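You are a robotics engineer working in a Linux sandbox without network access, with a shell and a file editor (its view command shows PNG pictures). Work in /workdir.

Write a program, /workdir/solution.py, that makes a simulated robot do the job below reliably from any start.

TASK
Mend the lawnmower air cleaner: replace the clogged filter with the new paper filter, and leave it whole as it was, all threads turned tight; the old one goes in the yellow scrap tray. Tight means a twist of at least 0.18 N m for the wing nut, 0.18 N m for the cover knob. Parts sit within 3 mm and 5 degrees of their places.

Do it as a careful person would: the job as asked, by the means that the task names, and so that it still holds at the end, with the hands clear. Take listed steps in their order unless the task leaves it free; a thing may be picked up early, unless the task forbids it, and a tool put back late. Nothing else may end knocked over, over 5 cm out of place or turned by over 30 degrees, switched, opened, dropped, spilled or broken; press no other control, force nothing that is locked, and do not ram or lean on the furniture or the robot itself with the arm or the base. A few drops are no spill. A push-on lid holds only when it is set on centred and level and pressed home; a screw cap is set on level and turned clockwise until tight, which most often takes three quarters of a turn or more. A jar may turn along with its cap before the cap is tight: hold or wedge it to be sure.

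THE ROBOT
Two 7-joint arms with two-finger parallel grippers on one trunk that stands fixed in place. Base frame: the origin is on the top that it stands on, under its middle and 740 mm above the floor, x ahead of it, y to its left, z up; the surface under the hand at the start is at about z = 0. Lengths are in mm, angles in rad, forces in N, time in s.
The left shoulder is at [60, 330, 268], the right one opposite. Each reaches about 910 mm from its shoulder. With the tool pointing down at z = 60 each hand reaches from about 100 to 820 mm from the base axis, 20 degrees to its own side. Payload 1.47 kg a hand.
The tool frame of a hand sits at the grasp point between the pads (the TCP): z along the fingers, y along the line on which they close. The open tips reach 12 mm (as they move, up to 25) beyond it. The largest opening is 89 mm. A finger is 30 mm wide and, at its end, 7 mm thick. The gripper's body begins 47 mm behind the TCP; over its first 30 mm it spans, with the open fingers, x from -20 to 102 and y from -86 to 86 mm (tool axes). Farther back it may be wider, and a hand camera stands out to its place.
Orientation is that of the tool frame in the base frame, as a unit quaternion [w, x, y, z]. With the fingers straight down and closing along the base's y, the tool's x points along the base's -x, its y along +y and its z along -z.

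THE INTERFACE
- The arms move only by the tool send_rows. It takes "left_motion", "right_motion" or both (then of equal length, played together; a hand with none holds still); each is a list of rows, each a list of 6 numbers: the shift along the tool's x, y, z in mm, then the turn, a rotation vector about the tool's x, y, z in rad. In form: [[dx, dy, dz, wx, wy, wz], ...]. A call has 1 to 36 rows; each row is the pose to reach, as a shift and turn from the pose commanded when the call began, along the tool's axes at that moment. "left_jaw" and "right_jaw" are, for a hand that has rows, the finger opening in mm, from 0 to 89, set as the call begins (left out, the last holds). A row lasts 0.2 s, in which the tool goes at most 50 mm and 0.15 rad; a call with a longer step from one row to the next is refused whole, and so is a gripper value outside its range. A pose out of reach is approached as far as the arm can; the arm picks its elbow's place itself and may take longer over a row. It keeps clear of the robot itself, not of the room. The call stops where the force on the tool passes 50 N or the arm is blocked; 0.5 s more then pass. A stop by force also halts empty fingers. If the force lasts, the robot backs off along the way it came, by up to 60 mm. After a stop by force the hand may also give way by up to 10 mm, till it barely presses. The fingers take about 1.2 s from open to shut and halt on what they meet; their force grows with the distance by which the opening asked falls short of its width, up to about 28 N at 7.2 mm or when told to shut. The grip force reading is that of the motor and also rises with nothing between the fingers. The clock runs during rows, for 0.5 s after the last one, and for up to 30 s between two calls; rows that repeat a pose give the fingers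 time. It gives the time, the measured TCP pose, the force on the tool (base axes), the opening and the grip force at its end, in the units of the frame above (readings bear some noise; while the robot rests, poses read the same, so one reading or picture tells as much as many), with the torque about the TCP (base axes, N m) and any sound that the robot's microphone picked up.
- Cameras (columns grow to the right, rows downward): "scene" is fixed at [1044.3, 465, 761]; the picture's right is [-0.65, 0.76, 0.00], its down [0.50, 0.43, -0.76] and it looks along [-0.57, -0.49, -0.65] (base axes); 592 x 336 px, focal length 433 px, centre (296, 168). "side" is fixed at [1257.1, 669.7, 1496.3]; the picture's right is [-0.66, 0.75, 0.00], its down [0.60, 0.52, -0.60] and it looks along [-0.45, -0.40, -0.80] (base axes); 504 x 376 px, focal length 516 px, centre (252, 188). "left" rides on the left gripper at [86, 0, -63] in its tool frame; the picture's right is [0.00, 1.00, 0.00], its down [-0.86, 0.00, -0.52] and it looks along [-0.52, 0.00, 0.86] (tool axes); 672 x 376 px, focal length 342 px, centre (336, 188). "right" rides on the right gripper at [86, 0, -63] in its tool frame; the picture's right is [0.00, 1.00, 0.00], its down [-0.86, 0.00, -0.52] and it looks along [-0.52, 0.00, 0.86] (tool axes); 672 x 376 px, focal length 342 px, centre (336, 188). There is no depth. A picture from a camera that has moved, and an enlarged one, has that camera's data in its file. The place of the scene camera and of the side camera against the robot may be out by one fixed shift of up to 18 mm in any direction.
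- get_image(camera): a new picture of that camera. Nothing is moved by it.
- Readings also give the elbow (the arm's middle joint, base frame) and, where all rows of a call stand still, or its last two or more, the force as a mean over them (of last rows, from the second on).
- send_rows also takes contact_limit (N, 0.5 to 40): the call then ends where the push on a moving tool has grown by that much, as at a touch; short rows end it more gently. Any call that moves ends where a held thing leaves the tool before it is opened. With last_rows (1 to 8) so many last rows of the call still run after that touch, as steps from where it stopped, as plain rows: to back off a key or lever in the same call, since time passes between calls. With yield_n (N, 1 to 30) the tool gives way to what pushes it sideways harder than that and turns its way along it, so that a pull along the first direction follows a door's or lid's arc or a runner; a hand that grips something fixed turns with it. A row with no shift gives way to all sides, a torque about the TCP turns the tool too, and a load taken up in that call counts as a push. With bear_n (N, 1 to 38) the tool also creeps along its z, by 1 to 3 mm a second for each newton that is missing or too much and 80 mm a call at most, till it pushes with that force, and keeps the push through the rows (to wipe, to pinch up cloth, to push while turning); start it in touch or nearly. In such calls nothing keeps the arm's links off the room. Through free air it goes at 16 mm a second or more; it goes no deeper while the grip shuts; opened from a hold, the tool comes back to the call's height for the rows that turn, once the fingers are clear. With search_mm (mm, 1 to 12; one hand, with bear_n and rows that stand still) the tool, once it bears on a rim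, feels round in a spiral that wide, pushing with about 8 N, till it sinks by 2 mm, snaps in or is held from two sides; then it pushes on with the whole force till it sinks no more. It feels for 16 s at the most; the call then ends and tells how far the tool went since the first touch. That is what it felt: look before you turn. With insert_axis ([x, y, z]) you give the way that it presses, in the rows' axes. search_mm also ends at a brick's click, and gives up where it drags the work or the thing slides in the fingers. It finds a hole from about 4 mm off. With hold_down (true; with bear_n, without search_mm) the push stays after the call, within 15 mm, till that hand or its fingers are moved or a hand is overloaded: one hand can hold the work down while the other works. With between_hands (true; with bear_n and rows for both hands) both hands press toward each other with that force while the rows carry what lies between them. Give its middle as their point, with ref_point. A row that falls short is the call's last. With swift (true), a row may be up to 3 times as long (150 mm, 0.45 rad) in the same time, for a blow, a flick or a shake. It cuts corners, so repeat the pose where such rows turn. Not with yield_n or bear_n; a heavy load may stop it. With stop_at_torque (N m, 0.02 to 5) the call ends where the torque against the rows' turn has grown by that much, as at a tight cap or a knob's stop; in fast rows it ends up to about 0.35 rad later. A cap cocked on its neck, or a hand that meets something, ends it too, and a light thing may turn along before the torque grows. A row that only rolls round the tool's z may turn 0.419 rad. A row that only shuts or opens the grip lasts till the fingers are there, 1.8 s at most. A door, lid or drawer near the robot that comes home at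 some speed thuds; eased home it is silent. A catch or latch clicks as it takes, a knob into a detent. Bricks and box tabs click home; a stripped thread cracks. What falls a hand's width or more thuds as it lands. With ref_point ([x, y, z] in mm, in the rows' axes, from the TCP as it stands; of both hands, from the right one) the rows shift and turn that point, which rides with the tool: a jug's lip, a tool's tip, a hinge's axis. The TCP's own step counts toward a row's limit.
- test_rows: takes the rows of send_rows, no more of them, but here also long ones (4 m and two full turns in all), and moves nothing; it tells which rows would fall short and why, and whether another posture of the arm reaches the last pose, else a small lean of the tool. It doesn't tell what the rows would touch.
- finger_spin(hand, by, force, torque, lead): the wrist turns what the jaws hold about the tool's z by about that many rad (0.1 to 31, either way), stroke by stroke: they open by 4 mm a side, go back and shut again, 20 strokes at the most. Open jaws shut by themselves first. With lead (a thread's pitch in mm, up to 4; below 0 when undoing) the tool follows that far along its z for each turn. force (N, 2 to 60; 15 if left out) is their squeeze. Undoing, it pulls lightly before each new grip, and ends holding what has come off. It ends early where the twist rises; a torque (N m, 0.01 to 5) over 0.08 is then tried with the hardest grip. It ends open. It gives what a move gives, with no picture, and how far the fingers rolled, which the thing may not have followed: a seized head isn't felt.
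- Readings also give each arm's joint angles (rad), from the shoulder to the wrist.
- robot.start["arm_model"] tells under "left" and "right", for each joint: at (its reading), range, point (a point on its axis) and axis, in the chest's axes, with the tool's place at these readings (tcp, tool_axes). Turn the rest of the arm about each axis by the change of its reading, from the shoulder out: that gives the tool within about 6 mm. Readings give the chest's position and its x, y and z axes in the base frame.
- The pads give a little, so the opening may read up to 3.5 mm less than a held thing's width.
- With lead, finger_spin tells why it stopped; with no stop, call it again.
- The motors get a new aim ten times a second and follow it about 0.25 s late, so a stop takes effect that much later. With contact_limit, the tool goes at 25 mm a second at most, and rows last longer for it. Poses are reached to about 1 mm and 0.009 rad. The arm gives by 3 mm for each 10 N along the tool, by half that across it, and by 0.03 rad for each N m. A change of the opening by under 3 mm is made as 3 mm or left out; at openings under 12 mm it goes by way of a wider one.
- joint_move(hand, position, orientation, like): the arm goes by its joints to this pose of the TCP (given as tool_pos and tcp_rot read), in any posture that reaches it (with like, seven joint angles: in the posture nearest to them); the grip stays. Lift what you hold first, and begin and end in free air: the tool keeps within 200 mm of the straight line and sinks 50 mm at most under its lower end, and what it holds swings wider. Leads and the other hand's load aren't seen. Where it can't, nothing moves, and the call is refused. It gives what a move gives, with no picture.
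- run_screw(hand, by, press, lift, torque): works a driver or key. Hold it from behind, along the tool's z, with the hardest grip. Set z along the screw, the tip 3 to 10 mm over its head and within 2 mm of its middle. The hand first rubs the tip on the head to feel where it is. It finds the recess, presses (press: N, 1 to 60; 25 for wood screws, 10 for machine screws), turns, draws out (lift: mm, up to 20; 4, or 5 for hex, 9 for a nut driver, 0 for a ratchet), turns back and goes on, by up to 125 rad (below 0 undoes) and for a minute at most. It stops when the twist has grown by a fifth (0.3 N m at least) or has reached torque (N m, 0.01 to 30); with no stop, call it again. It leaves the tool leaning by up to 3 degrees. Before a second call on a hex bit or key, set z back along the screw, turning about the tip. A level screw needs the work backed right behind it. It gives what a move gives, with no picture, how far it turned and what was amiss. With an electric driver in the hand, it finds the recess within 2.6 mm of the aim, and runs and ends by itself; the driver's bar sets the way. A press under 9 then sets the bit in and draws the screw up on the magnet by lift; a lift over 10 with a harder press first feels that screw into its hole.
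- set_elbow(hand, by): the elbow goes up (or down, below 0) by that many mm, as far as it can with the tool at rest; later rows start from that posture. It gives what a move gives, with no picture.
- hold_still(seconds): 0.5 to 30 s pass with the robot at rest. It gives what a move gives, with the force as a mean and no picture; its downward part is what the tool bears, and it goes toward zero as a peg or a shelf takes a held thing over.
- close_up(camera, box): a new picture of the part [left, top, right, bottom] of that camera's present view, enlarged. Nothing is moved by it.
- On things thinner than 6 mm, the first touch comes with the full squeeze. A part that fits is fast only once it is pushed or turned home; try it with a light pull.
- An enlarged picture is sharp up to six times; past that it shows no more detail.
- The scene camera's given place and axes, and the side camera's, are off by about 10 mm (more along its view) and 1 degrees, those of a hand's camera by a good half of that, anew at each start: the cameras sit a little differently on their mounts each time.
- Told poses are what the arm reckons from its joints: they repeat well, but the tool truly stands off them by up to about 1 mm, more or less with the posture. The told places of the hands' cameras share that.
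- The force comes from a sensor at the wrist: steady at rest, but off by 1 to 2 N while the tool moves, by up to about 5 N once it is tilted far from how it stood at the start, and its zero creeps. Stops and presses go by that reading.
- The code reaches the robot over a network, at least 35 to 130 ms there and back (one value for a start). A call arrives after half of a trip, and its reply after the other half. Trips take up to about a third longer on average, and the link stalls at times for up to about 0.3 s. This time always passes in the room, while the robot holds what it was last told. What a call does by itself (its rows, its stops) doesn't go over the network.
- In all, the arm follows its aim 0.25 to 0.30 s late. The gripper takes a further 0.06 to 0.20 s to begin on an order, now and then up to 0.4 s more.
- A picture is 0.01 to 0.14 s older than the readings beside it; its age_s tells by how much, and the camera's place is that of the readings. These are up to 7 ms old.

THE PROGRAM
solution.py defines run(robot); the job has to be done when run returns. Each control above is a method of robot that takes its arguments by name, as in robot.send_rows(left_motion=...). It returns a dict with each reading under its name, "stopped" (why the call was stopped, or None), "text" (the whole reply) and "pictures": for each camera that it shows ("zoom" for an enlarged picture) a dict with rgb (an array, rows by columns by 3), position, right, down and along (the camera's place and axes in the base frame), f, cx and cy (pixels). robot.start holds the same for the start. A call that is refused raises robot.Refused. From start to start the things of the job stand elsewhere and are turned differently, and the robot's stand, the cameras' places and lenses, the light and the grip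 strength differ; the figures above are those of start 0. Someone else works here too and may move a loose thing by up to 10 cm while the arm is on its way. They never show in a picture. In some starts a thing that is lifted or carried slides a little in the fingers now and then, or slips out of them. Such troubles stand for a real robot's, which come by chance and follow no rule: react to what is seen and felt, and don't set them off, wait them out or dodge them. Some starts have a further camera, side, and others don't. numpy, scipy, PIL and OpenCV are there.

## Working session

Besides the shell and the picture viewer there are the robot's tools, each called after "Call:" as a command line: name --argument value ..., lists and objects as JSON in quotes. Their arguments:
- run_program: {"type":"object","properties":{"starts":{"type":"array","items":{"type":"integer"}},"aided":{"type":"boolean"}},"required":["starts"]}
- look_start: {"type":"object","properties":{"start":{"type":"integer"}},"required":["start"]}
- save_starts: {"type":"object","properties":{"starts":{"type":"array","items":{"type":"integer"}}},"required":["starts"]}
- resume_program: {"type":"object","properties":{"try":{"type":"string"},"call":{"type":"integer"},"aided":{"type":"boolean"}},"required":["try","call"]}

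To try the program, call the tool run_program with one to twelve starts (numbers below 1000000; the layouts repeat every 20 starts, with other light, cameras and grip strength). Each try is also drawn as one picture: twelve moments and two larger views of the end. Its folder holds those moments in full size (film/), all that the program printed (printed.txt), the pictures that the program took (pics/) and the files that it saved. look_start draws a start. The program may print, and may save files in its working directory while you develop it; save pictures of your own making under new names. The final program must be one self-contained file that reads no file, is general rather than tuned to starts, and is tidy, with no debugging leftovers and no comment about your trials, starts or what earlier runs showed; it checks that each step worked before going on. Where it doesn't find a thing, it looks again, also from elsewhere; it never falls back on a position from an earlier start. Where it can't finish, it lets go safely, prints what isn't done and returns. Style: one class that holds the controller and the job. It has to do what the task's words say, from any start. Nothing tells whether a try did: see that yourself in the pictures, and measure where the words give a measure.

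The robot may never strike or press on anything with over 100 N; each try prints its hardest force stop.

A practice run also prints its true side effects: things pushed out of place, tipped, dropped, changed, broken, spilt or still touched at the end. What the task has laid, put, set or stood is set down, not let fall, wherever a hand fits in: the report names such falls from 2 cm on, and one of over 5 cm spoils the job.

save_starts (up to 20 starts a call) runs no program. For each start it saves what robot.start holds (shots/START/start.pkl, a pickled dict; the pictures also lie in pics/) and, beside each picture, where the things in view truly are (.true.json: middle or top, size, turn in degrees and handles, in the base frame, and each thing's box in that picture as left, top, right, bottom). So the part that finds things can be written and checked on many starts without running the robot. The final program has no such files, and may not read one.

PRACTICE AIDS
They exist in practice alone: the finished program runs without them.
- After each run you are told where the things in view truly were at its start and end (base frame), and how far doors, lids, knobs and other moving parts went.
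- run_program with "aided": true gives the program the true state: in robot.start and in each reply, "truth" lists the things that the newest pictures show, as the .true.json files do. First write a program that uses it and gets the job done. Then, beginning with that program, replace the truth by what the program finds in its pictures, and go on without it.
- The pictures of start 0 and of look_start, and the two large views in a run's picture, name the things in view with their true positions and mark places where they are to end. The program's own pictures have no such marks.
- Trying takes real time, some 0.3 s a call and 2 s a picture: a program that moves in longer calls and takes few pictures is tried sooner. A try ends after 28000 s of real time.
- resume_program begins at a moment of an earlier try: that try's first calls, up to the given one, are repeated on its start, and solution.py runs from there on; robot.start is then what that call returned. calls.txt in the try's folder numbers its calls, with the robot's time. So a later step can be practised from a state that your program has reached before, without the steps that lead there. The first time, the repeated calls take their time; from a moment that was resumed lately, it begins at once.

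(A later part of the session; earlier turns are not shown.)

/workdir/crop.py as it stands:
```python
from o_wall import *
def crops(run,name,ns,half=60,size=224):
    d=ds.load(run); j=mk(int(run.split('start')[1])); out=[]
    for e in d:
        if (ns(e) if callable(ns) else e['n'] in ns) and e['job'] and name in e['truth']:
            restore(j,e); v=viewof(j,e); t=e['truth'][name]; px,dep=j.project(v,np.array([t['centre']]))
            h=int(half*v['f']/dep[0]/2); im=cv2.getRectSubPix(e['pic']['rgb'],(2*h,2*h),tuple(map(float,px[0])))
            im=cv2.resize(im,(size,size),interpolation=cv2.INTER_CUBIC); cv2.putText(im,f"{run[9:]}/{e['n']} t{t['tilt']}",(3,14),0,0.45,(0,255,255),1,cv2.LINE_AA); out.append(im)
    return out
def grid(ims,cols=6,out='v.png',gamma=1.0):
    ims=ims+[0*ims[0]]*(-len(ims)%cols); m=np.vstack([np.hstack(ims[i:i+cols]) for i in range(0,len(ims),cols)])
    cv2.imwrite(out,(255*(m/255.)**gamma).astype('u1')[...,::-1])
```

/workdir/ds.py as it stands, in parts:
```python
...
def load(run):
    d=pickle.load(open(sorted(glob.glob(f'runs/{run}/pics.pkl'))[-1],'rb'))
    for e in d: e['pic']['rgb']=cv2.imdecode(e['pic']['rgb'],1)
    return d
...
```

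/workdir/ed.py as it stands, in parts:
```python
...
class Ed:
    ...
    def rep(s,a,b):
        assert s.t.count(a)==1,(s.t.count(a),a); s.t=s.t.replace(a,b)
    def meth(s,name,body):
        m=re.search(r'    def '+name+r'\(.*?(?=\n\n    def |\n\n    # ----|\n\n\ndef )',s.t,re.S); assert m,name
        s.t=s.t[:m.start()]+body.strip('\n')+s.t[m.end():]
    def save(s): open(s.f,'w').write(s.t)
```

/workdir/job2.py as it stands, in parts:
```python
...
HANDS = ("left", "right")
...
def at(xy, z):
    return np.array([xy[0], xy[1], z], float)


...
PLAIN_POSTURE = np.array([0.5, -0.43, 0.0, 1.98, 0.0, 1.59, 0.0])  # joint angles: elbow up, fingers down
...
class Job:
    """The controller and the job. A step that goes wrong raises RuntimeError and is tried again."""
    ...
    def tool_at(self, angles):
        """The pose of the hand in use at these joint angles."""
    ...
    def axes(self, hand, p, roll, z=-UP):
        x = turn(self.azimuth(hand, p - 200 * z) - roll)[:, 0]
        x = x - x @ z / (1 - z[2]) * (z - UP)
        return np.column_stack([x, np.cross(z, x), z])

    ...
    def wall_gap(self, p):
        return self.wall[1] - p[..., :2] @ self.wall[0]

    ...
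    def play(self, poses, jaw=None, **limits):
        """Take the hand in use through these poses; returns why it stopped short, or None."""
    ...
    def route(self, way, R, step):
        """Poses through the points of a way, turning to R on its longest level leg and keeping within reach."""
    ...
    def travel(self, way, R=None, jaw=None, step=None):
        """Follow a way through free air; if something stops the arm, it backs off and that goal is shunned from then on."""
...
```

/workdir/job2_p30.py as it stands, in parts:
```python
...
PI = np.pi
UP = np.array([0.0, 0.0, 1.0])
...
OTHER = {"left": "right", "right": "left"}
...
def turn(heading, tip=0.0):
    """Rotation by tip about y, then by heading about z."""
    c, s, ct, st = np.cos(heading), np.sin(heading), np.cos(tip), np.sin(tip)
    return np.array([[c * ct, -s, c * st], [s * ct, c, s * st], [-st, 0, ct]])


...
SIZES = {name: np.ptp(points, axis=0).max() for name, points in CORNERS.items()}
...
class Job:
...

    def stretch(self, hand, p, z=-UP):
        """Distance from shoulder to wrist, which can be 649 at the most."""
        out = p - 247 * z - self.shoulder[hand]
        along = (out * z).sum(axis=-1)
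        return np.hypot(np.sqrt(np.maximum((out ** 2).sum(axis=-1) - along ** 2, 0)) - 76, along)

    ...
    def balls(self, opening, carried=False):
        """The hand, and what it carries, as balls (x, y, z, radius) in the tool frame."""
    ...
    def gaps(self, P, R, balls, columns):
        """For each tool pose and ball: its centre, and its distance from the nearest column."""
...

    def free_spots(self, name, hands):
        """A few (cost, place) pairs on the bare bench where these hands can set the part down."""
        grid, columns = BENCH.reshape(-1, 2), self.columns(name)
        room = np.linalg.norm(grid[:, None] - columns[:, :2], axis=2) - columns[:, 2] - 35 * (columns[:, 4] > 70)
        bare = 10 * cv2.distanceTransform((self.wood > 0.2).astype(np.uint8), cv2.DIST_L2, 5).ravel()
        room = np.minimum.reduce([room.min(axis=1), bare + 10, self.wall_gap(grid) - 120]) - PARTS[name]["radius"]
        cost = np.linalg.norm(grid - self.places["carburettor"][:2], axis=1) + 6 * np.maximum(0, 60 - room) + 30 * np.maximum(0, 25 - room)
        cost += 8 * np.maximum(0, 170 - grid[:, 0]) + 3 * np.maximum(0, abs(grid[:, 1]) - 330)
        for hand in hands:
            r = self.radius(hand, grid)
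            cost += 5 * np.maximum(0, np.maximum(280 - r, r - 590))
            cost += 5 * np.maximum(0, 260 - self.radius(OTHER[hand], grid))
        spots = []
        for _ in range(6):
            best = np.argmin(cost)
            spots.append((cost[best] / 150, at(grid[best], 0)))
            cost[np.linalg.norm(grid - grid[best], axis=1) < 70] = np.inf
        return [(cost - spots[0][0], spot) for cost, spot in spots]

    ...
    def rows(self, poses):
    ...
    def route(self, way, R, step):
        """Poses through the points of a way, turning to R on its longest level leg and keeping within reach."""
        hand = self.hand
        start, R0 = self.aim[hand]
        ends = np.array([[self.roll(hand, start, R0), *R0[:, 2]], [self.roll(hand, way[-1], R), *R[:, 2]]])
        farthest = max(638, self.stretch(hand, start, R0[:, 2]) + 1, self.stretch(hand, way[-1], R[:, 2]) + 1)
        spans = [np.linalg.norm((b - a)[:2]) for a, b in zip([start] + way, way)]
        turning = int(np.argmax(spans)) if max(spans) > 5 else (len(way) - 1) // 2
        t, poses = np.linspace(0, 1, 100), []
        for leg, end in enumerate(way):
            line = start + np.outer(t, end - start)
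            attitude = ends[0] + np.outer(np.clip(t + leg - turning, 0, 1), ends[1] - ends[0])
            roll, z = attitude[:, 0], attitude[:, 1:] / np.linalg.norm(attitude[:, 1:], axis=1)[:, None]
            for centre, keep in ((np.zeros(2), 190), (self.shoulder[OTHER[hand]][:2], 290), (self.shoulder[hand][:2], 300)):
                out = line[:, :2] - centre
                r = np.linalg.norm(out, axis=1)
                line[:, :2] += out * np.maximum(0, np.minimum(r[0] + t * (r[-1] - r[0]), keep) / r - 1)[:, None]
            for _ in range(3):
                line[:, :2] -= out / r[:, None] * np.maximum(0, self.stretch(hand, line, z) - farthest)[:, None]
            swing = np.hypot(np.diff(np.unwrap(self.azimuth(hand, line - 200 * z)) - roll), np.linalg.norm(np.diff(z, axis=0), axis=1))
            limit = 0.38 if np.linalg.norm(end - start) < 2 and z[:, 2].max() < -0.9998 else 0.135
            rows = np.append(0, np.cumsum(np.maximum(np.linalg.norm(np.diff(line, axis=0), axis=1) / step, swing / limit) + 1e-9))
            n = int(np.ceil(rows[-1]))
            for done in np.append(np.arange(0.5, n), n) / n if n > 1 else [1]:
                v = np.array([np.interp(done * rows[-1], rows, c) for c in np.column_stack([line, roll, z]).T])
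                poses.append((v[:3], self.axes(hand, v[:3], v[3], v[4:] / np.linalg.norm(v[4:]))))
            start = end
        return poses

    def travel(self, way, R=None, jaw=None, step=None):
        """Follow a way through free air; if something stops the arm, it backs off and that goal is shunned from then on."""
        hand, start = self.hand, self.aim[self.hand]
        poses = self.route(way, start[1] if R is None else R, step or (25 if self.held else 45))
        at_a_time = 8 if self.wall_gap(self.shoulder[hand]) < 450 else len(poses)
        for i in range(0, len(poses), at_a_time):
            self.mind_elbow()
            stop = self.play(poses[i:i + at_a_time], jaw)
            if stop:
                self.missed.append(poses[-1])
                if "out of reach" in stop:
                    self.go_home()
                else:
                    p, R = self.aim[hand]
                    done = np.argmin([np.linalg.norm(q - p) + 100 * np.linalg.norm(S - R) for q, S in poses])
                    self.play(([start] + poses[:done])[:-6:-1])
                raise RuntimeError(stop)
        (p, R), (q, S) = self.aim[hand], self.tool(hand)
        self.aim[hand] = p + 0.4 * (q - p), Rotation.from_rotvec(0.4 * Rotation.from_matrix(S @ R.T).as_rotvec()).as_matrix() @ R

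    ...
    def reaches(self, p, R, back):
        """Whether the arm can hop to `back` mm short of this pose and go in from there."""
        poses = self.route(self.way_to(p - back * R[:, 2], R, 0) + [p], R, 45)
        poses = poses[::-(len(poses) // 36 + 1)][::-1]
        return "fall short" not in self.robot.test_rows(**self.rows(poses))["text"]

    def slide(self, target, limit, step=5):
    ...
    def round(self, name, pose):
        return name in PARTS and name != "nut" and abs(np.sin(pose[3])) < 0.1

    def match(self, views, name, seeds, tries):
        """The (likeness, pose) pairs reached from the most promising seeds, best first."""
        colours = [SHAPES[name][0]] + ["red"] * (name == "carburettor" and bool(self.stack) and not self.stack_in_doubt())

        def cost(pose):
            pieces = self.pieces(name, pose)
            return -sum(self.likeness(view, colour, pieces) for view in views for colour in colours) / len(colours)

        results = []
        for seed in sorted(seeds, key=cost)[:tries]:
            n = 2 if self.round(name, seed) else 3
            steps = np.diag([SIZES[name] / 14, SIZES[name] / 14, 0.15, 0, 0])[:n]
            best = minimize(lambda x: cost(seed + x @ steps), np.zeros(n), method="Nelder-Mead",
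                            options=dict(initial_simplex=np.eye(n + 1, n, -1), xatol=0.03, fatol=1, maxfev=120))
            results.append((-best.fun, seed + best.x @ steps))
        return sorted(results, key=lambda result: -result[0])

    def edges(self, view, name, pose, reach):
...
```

View /workdir/v.png

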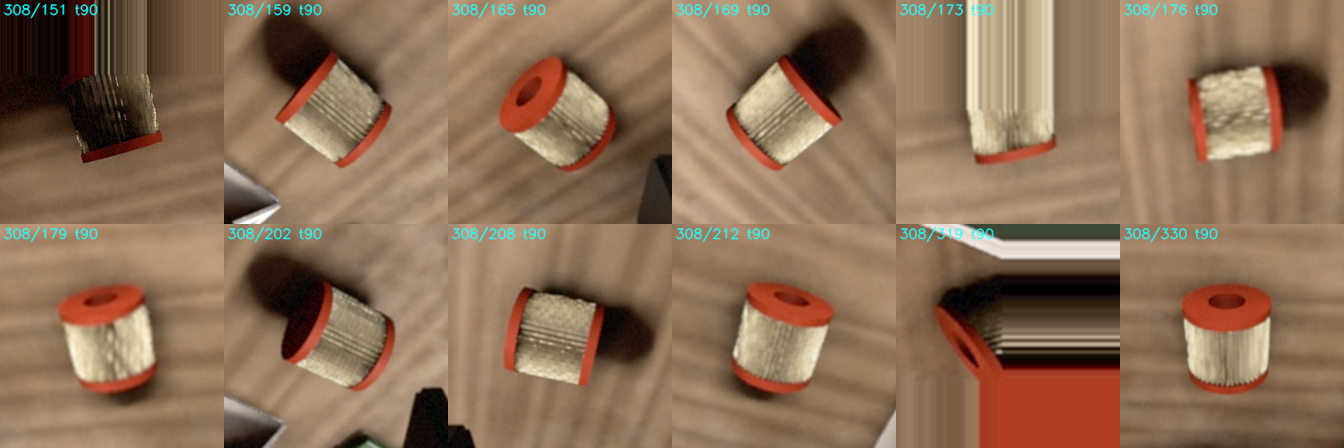

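```bash
cd /workdir && cat > p31.py <<'E'
from ed import Ed
e=Ed()
e.rep('''        results = []
        for seed in sorted(seeds, key=cost)[:tries]:
            n = 2 if self.round(name, seed) else 3
            steps = np.diag([SIZES[name] / 14, SIZES[name] / 14, 0.15, 0, 0])[:n]
            best = minimize(lambda x: cost(seed + x @ steps), np.zeros(n), method="Nelder-Mead",
                            options=dict(initial_simplex=np.eye(n + 1, n, -1), xatol=0.03, fatol=1, maxfev=120))
            results.append((-best.fun, seed + best.x @ steps))
        return sorted(results, key=lambda result: -result[0])
''','''        def climb(seed):
            n = 2 if self.round(name, seed) else 3
            steps = np.diag([SIZES[name] / 14, SIZES[name] / 14, 0.15, 0, 0])[:n]
            best = minimize(lambda x: cost(seed + x @ steps), np.zeros(n), method="Nelder-Mead",
                            options=dict(initial_simplex=np.eye(n + 1, n, -1), xatol=0.03, fatol=1, maxfev=120))
            return -best.fun, seed + best.x @ steps

        results = [climb(seed) for seed in sorted(seeds, key=cost)[:tries]]
        pose = results[0][1] if results else None
        if "filter" in name and results and pose[3] == PI / 2:  # either of its red ends may have been taken for the other
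            length = np.append(46.5 * turn(pose[2])[:, 0], (0, 0))
            results.append(climb(min(pose + length, pose - length, key=cost)))
        return sorted(results, key=lambda result: -result[0])[:tries]
''')
e.rep('''        ends = np.array([[self.roll(hand, start, R0), *R0[:, 2]], [self.roll(hand, way[-1], R), *R[:, 2]]])
''','''        ends = np.array([[self.wound(), *R0[:, 2]], [self.roll(hand, way[-1], R), *R[:, 2]]])
''')
e.rep('''    def stretch(self, hand, p, z=-UP):
''','''    def wound(self):
        """The roll of the hand in use, counted on past half a turn if its last joint is wound that far."""
        roll = self.roll(self.hand, *self.aim[self.hand])
        joint = -np.sign(self.shoulder[self.hand][1]) * self.state[self.hand + "_joint angles"][6]
        return roll + 2 * PI * np.sign(joint) * (abs(joint - roll) > 4)

    def stretch(self, hand, p, z=-UP):
''')
e.rep('''    def free_spots(self, name, hands):
''','''    def meets_other(self, poses):
        """Whether these poses take the hand in use too near the other one."""
        (p, R), balls = self.aim[OTHER[self.hand]], self.balls(89)
        (x, y, z), r = (p + balls[:, :3] @ R.T).T, balls[:, 3]
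        P, R = map(np.array, zip(self.aim[self.hand], *poses))
        gap = self.gaps(P, R, self.balls(89, bool(self.held)), np.column_stack([x, y, r, z - r, z + r]))[1].min(axis=1)
        return gap.min() < min(15, gap[0] - 1)

    def free_spots(self, name, hands):
''')
e.rep('''        at_a_time = 8 if''','''        if self.meets_other(poses):
            self.missed.append(poses[-1])
            raise RuntimeError("the other hand is in the way")
        at_a_time = 8 if''')
e.rep('''        poses = poses[::-(len(poses) // 36 + 1)][::-1]
        return "fall short" not in self.robot.test_rows(**self.rows(poses))["text"]
''','''        some = poses[::-(len(poses) // 36 + 1)][::-1]
        return not self.meets_other(poses) and "fall short" not in self.robot.test_rows(**self.rows(some))["text"]
''')
e.save()
E
python p31.py && python o_ex.py 058_start308 2>&1 | tail -16; cat ed.py; sed -n 1,40p o_wall.py
```

```text
058_start308 169 3 new filter off47 90 -135.0 -> 90 316 [-1.2  0.2] z0 0.99=0.57 0.21 t1.6 | 0.92=0.57 0.18 t1.6 3
058_start308 212 3 new filter off45 90 -135.0 -> 90 136 [-0.8 -1.5] z0 0.95=0.57 0.19 t1.6 | 0.26=0.10 0.08 t0.2 3
058_start308 240 3 new filter off466 90 -135.0 -> None 0.31=0.08 0.12 t0.2 | 0.28=0.07 0.10 t0.2 3
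058_start308 250 3 new filter off461 90 -135.0 -> None 0.29=0.04 0.13 t0.2 | 0.29=0.03 0.13 t0.0 2
058_start308 281 3 new filter off434 90 -135.0 -> None 0.34=0.06 0.14 t1.6 | 0.24=0.13 0.06 t1.6 3
058_start308 290 3 new filter off439 90 -135.0 -> None 0.25=0.07 0.09 t1.6 | 0.24=0.07 0.09 t1.6 4
058_start308 299 3 new filter off441 90 -135.0 -> None 0.23=0.09 0.07 t1.6 | 0.22=0.11 0.06 t1.6 4
058_start308 308 3 new filter off407 90 -135.0 -> None 0.25=0.05 0.10 t0.2 | 0.24=0.05 0.09 t3.1 2
058_start308 317 3 new filter off430 90 -135.0 -> None 0.24=0.07 0.09 t0.2 | 0.23=0.06 0.08 t0.2 3
058_start308 341 3 new filter off2 90 -135.0 -> 90 497 [-0.8 -1.9] z0 1.00=0.59 0.21 t1.6 | 0.91=0.59 0.16 t1.6 3
058_start308 381 3 new filter off9 160 -44.0 -> 180 -0 [-0.4 -5.1] z0 1.21=0.50 0.35 t3.1 | 1.20=0.50 0.35 t3.1 3
058_start308 404 3 new filter off1 90 -165.0 -> 90 285 [-1.  1.] z0 1.36=0.64 0.36 t1.6 | 1.35=0.64 0.36 t1.6 3
058_start308 426 3 new filter off0 0 -118.0 -> 0 0 [-0.6  0.4] z0 1.39=0.64 0.38 t0.0 | 0.96=0.54 0.21 t3.1 2
058_start308 536 3 knob off3 180 -33.0 -> 180 180 [-0.2 -0.2] z0 0.98=0.47 0.26 t3.1 | 0.67=0.34 0.16 t0.4 1
058_start308 558 3 knob off23 180 160.0 -> 180 180 [-0.1  0.2] z0 0.89=0.38 0.26 t3.1 | 0.88=0.38 0.25 t0.0 1
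058_start308 582 3 knob off25 0 94.0 -> 0 0 [-0.4  1.1] z0 1.11=0.40 0.36 t0.0 | 1.11=0.40 0.36 t0.0 2
import re
class Ed:
    def __init__(s,f='job2.py'): s.f=f; s.t=open(f).read()
    def rep(s,a,b):
        assert s.t.count(a)==1,(s.t.count(a),a); s.t=s.t.replace(a,b)
    def meth(s,name,body):
        m=re.search(r'    def '+name+r'\(.*?(?=\n\n    def |\n\n    # ----|\n\n\ndef )',s.t,re.S); assert m,name
        s.t=s.t[:m.start()]+body.strip('\n')+s.t[m.end():]
    def save(s): open(s.f,'w').write(s.t)
import sys,glob
from o_sur import *
def restore(j,e):
    for k,v in e['job'].items(): setattr(j,k,pickle.loads(pickle.dumps(v)))
    j.state.update(e['state'])
def survey_views(j,d):
    views=[viewof(j,e,e['tag'][6:]) for e in d if e['tag'] in('start left','start right')]
    sv=[e for e in d if e['tag']=='survey']
    return views+[viewof(j,e,HANDS[i%2]) for i,e in enumerate(sv)]
def wall(j,views):
    pose=j.places['leaflet']; views=[j.masked(v) for v in views]
    t,dd=np.meshgrid(np.arange(-800,800,10.),np.arange(110,210,2.))
    best=[]
    for a in pose[2]+np.arange(-0.26,0.26,0.01):
        R=turn(a); grid=at(pose,0)+t[...,None]*R[:,0]+dd[...,None]*R[:,1]; tot=0
        for v in views:
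            px,depth=j.project(v,grid); px[depth<20]=-9; px=px.astype(np.float32)
            seen=cv2.erode(cv2.remap(cv2.erode(v['seen'],np.ones((19,19))),px,None,cv2.INTER_NEAREST),np.ones((9,3)))[2:-2]
            lg=np.log(cv2.remap(v['rgb'],px,None,cv2.INTER_LINEAR)+4)
            tot=tot+(np.clip((lg[:-4]-lg[4:])[...,1]-0.15,0,.5)*seen).sum(axis=1)
        best.append((tot.max(),a,dd[2+tot.argmax(),0]))
    return max(best),np.median([b[0] for b in best])
if __name__=='__main__':
  ims=[]
  for r in sorted(glob.glob('runs/02[23]_*')):
    run=r[5:]; d=ds.load(run); j=mk(int(run.split('start')[1])); views=survey_views(j,d)
    restore(j,[e for e in d if 'unscrew' in e['tag']][0]); t0=time.time()
    (s,a,dist),med=wall(j,views); pose=j.places['leaflet']
    print(run,round(s),round(med),'leaflet',round(np.degrees(pose[2])),'wall',round(np.degrees(a),1),dist,'offset',round(pose[:2]@turn(a)[:2,1]+dist),round(time.time()-t0,1))
    g=np.stack(np.meshgrid(np.arange(-150,1100,4.),np.arange(-900,900,4.),indexing='ij'),-1); acc=np.zeros(g.shape[:2]+(3,),np.float32); n=np.zeros(g.shape[:2],np.float32)
    for v in views:
        px,dep=j.project(v,np.dstack([g,0*g[...,0]])); px[dep<20]=-9; px=px.astype('f4'); w=cv2.remap(j.masked(v)['seen'],px,None,0)
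        acc+=cv2.remap(v['rgb'],px,None,1)*w[...,None]; n+=w
    im=np.clip(1.4*acc/np.maximum(n,1)[...,None],0,255).astype('u1'); P=lambda p:(int((p[1]+900)/4),int((p[0]+150)/4)); c=pose[:2]+dist*turn(a)[:2,1]
    for t in np.arange(-900,900,60): cv2.circle(im,P(c+t*turn(a)[:2,0]),1,(0,255,255),-1)
    ims.append(im[::-1,::-1].copy())
  ims=ims[:12]
  cv2.imwrite('v.png',np.vstack([np.hstack(ims[i:i+3]) for i in range(0,len(ims),3)])[...,::-1])
```

```bash
cd /workdir && cat > p32.py <<'E'
from ed import Ed
e=Ed()
e.meth('way_to','''
    def way_to(self, p, R, opening):
        """Up, across and down to p, as low as clears everything; first down, if the other hand is in the way up here."""
        start = self.aim[self.hand][0]
        columns = self.columns(self.held)
        balls = self.balls(max(opening, self.state[self.hand + "_gripper_width"]), bool(self.held))
        for lowest in (max(start[2], p[2]), p[2]):
            for z in np.arange(lowest, 900, 12):
                way = [at(start, z)] * int(abs(z - start[2]) > 1) + [at(p, z)] + [p] * int(z > p[2] + 1)
                poses = self.route(way, R, 25)
                level = [pose for pose in poses if abs(pose[0][2] - z) < 1.1]
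                centres, gap = self.gaps(*map(np.array, zip(*level)), balls, columns[columns[:, 4] < 300])
                if np.minimum(gap, centres[..., 2] - balls[:, 3]).min() > 14:
                    break
            if not self.meets_other(poses):
                break
        return way
''')
e.rep('''        p, R = self.tool_at(angles)
        x, y, z, w = Rotation.from_matrix(R).as_quat()
''','''        for q in np.linspace(self.state[self.hand + "_joint angles"], angles, 9)[1:]:
            p, R = self.tool_at(q)
            wrist = p - 247 * R[:, 2]
            if wrist[2] > 720 and self.wall_gap(wrist) < 350:  # the wall bears a shelf
                return False
        x, y, z, w = Rotation.from_matrix(R).as_quat()
''')
e.save()
E
python p32.py && cat job2.py dbg2.py > solution.py && python -c "import ast;ast.parse(open('solution.py').read())" && cat > t_w.py <<'E'
import pickle,numpy as np,types
from job2 import *
S=pickle.load(open('starts.pkl','rb'))
for n,s in sorted(S.items()):
    if 'arm_model' not in s: s=dict(s,arm_model=S[0]['arm_model'])
    j=Job(types.SimpleNamespace(start=s)); out=[]
    for j.hand in HANDS:
        p=j.aim[j.hand][0]; w=j.wound(); poses=j.route([p],j.axes(j.hand,p,0.0),45); out.append((round(w,2),j.meets_other(poses))); j.aim[j.hand]=poses[-1]
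    for j.hand,side in zip(HANDS,(1,-1)):
        p=np.array([270,side*250,430.]); poses=j.route([p],j.axes(j.hand,p,-side*1.9),45); out.append(j.meets_other(poses)); j.aim[j.hand]=poses[-1]
    if any(o if isinstance(o,(bool,np.bool_)) else o[1] or abs(o[0])>3 for o in out): print(n,out)
j.hand='right'; print(j.tool_at(PLAIN_POSTURE)[0])
E
python t_w.py
```

```text
131 [(np.float64(2.39), np.False_), (np.float64(-3.12), np.False_), np.False_, np.False_]
211 [(np.float64(2.4), np.False_), (np.float64(-3.04), np.False_), np.False_, np.False_]
213 [(np.float64(2.48), np.False_), (np.float64(-3.01), np.False_), np.False_, np.False_]
305 [(np.float64(2.56), np.False_), (np.float64(3.29), np.False_), np.False_, np.False_]
311 [(np.float64(2.41), np.False_), (np.float64(-3.01), np.False_), np.False_, np.False_]
[ 360.71221524 -165.35155988  394.0408334 ]
```

```bash
cd /workdir && cat > p33.py <<'E'
from ed import Ed
import re
e=Ed()
e.rep('[[self.wound(), *R0[:, 2]]','[[self.roll(hand, start, R0), *R0[:, 2]]')
e.t=re.sub(r'    def wound\(self\):.*?\n\n(?=    def stretch)','',e.t,flags=re.S)
e.rep('''        for self.hand in HANDS:  # turning on the spot first draws the elbow in, away from any wall beside it
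            p = self.aim[self.hand][0]
            self.travel([p], self.axes(self.hand, p, 0.0), 89)
''','''        for self.hand, side in zip(HANDS, (1, -1)):  # unwinding the last joint draws the elbow in, away from any wall
            p, R = self.aim[self.hand]
            self.play([(p, R @ turn(side * self.state[self.hand + "_joint angles"][6]))], 89)
''')
e.save()
E
python p33.py && grep -n "wound" job2.py; cat job2.py dbg2.py > solution.py && python -c "import ast;ast.parse(open('solution.py').read())"
```

```text
(no output)
```

Call:
run_program --starts '[305,308]' --aided true

```text
start 305: the program ran to its end; ended at 669 s after 311 calls; force stops 0; side effects: none; picture: runs/059_start305/film.png
truly, at the start (base frame, mm): mower carburettor middle [605.0, -64.0, 84.0], turned -160.0 degrees; paper filter middle [408.0, 71.0, 26.0], turned 61.0 degrees; air filter cover middle [605.0, -64.0, 113.0], turned -160.0 degrees; cover knob middle [605.0, -64.0, 163.0], turned -160.0 degrees; yellow scrap tray top [820.0, -108.0, 4.0], turned 180.0 degrees; leaflet middle [704.0, -318.0, 133.0], turned 170.0 degrees
truly, at the end (base frame, mm): mower carburettor middle [605.0, -64.0, 84.0], turned -160.0 degrees; paper filter middle [605.0, -64.0, 104.0], turned 41.0 degrees; air filter cover middle [605.0, -64.0, 113.0], turned -157.0 degrees; cover knob middle [605.0, -64.0, 164.0], turned 34.0 degrees; clogged filter middle [820.0, -107.0, 30.0], turned -104.0 degrees; yellow scrap tray top [820.0, -108.0, 4.0], turned -180.0 degrees; leaflet middle [704.0, -318.0, 133.0], turned 170.0 degrees; yellow scrap tray middle [820.0, -108.0, 18.0], turned -180.0 degrees; pliers middle [800.0, 202.0, 8.0], turned 178.0 degrees
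The new filter is fitted, both threads are tight and the old filter is in the tray.
main right calls 311 sim 669.2 cpu 18

start 308: the program ran to its end; ended at 1108 s after 568 calls; force stops 0; side effects: none; picture: runs/059_start308/film.png
truly, at the start (base frame, mm): mower carburettor middle [337.0, -6.0, 84.0], turned -144.0 degrees; paper filter middle [189.0, -177.0, 26.0], turned -164.0 degrees; air filter cover middle [337.0, -6.0, 113.0], turned -144.0 degrees; cover knob middle [337.0, -6.0, 163.0], turned -144.0 degrees; yellow scrap tray top [515.0, 150.0, 4.0], turned -135.0 degrees; leaflet middle [586.0, -74.0, 133.0], turned -138.0 degrees
truly, at the end (base frame, mm): mower carburettor middle [337.0, -6.0, 84.0], turned -144.0 degrees; paper filter middle [337.0, -6.0, 104.0], turned 78.0 degrees; air filter cover middle [337.0, -6.0, 113.0], turned -152.0 degrees; cover knob middle [337.0, -6.0, 164.0], turned 49.0 degrees; clogged filter middle [517.0, 148.0, 30.0], turned -129.0 degrees; yellow scrap tray top [515.0, 150.0, 4.0], turned -135.0 degrees; leaflet middle [586.0, -74.0, 133.0], turned -138.0 degrees; yellow scrap tray middle [515.0, 150.0, 18.0], turned -135.0 degrees
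   SLID cover [ 1.  0. 47.] [-0. -0. 50.] w 47.3 call 64 172.9 remove/set_down/hop/travel
   SLID new filter [-4.  1. 26.] [-6.  6. 71.] w 20.1 call 186 418.9 fetch/pick/lift/travel
  at call 186 fit/fetch/pick/lift/travel Trouble: the new filter slipped out of the fingers.
   SLID new filter [-7.  0. 35.] [-12.  21.  56.] w 48.8 call 289 583.0 fetch/pick/lift/travel
   SLID new filter [-12.  21.  56.] [-17.  -8.  67.] w 12.4 call 291 583.7 fetch/set_down/hop/travel
  at call 291 fit/fetch/set_down/hop/travel Trouble: the new filter slipped out of the fingers.
  at call 422 fit/put_on_stud/view_carburettor/look_at_stud/hop/travel Trouble: the other hand is in the way.
The new filter is fitted, both threads are tight and the old filter is in the tray.
main left calls 568 sim 1108.3 cpu 43
```

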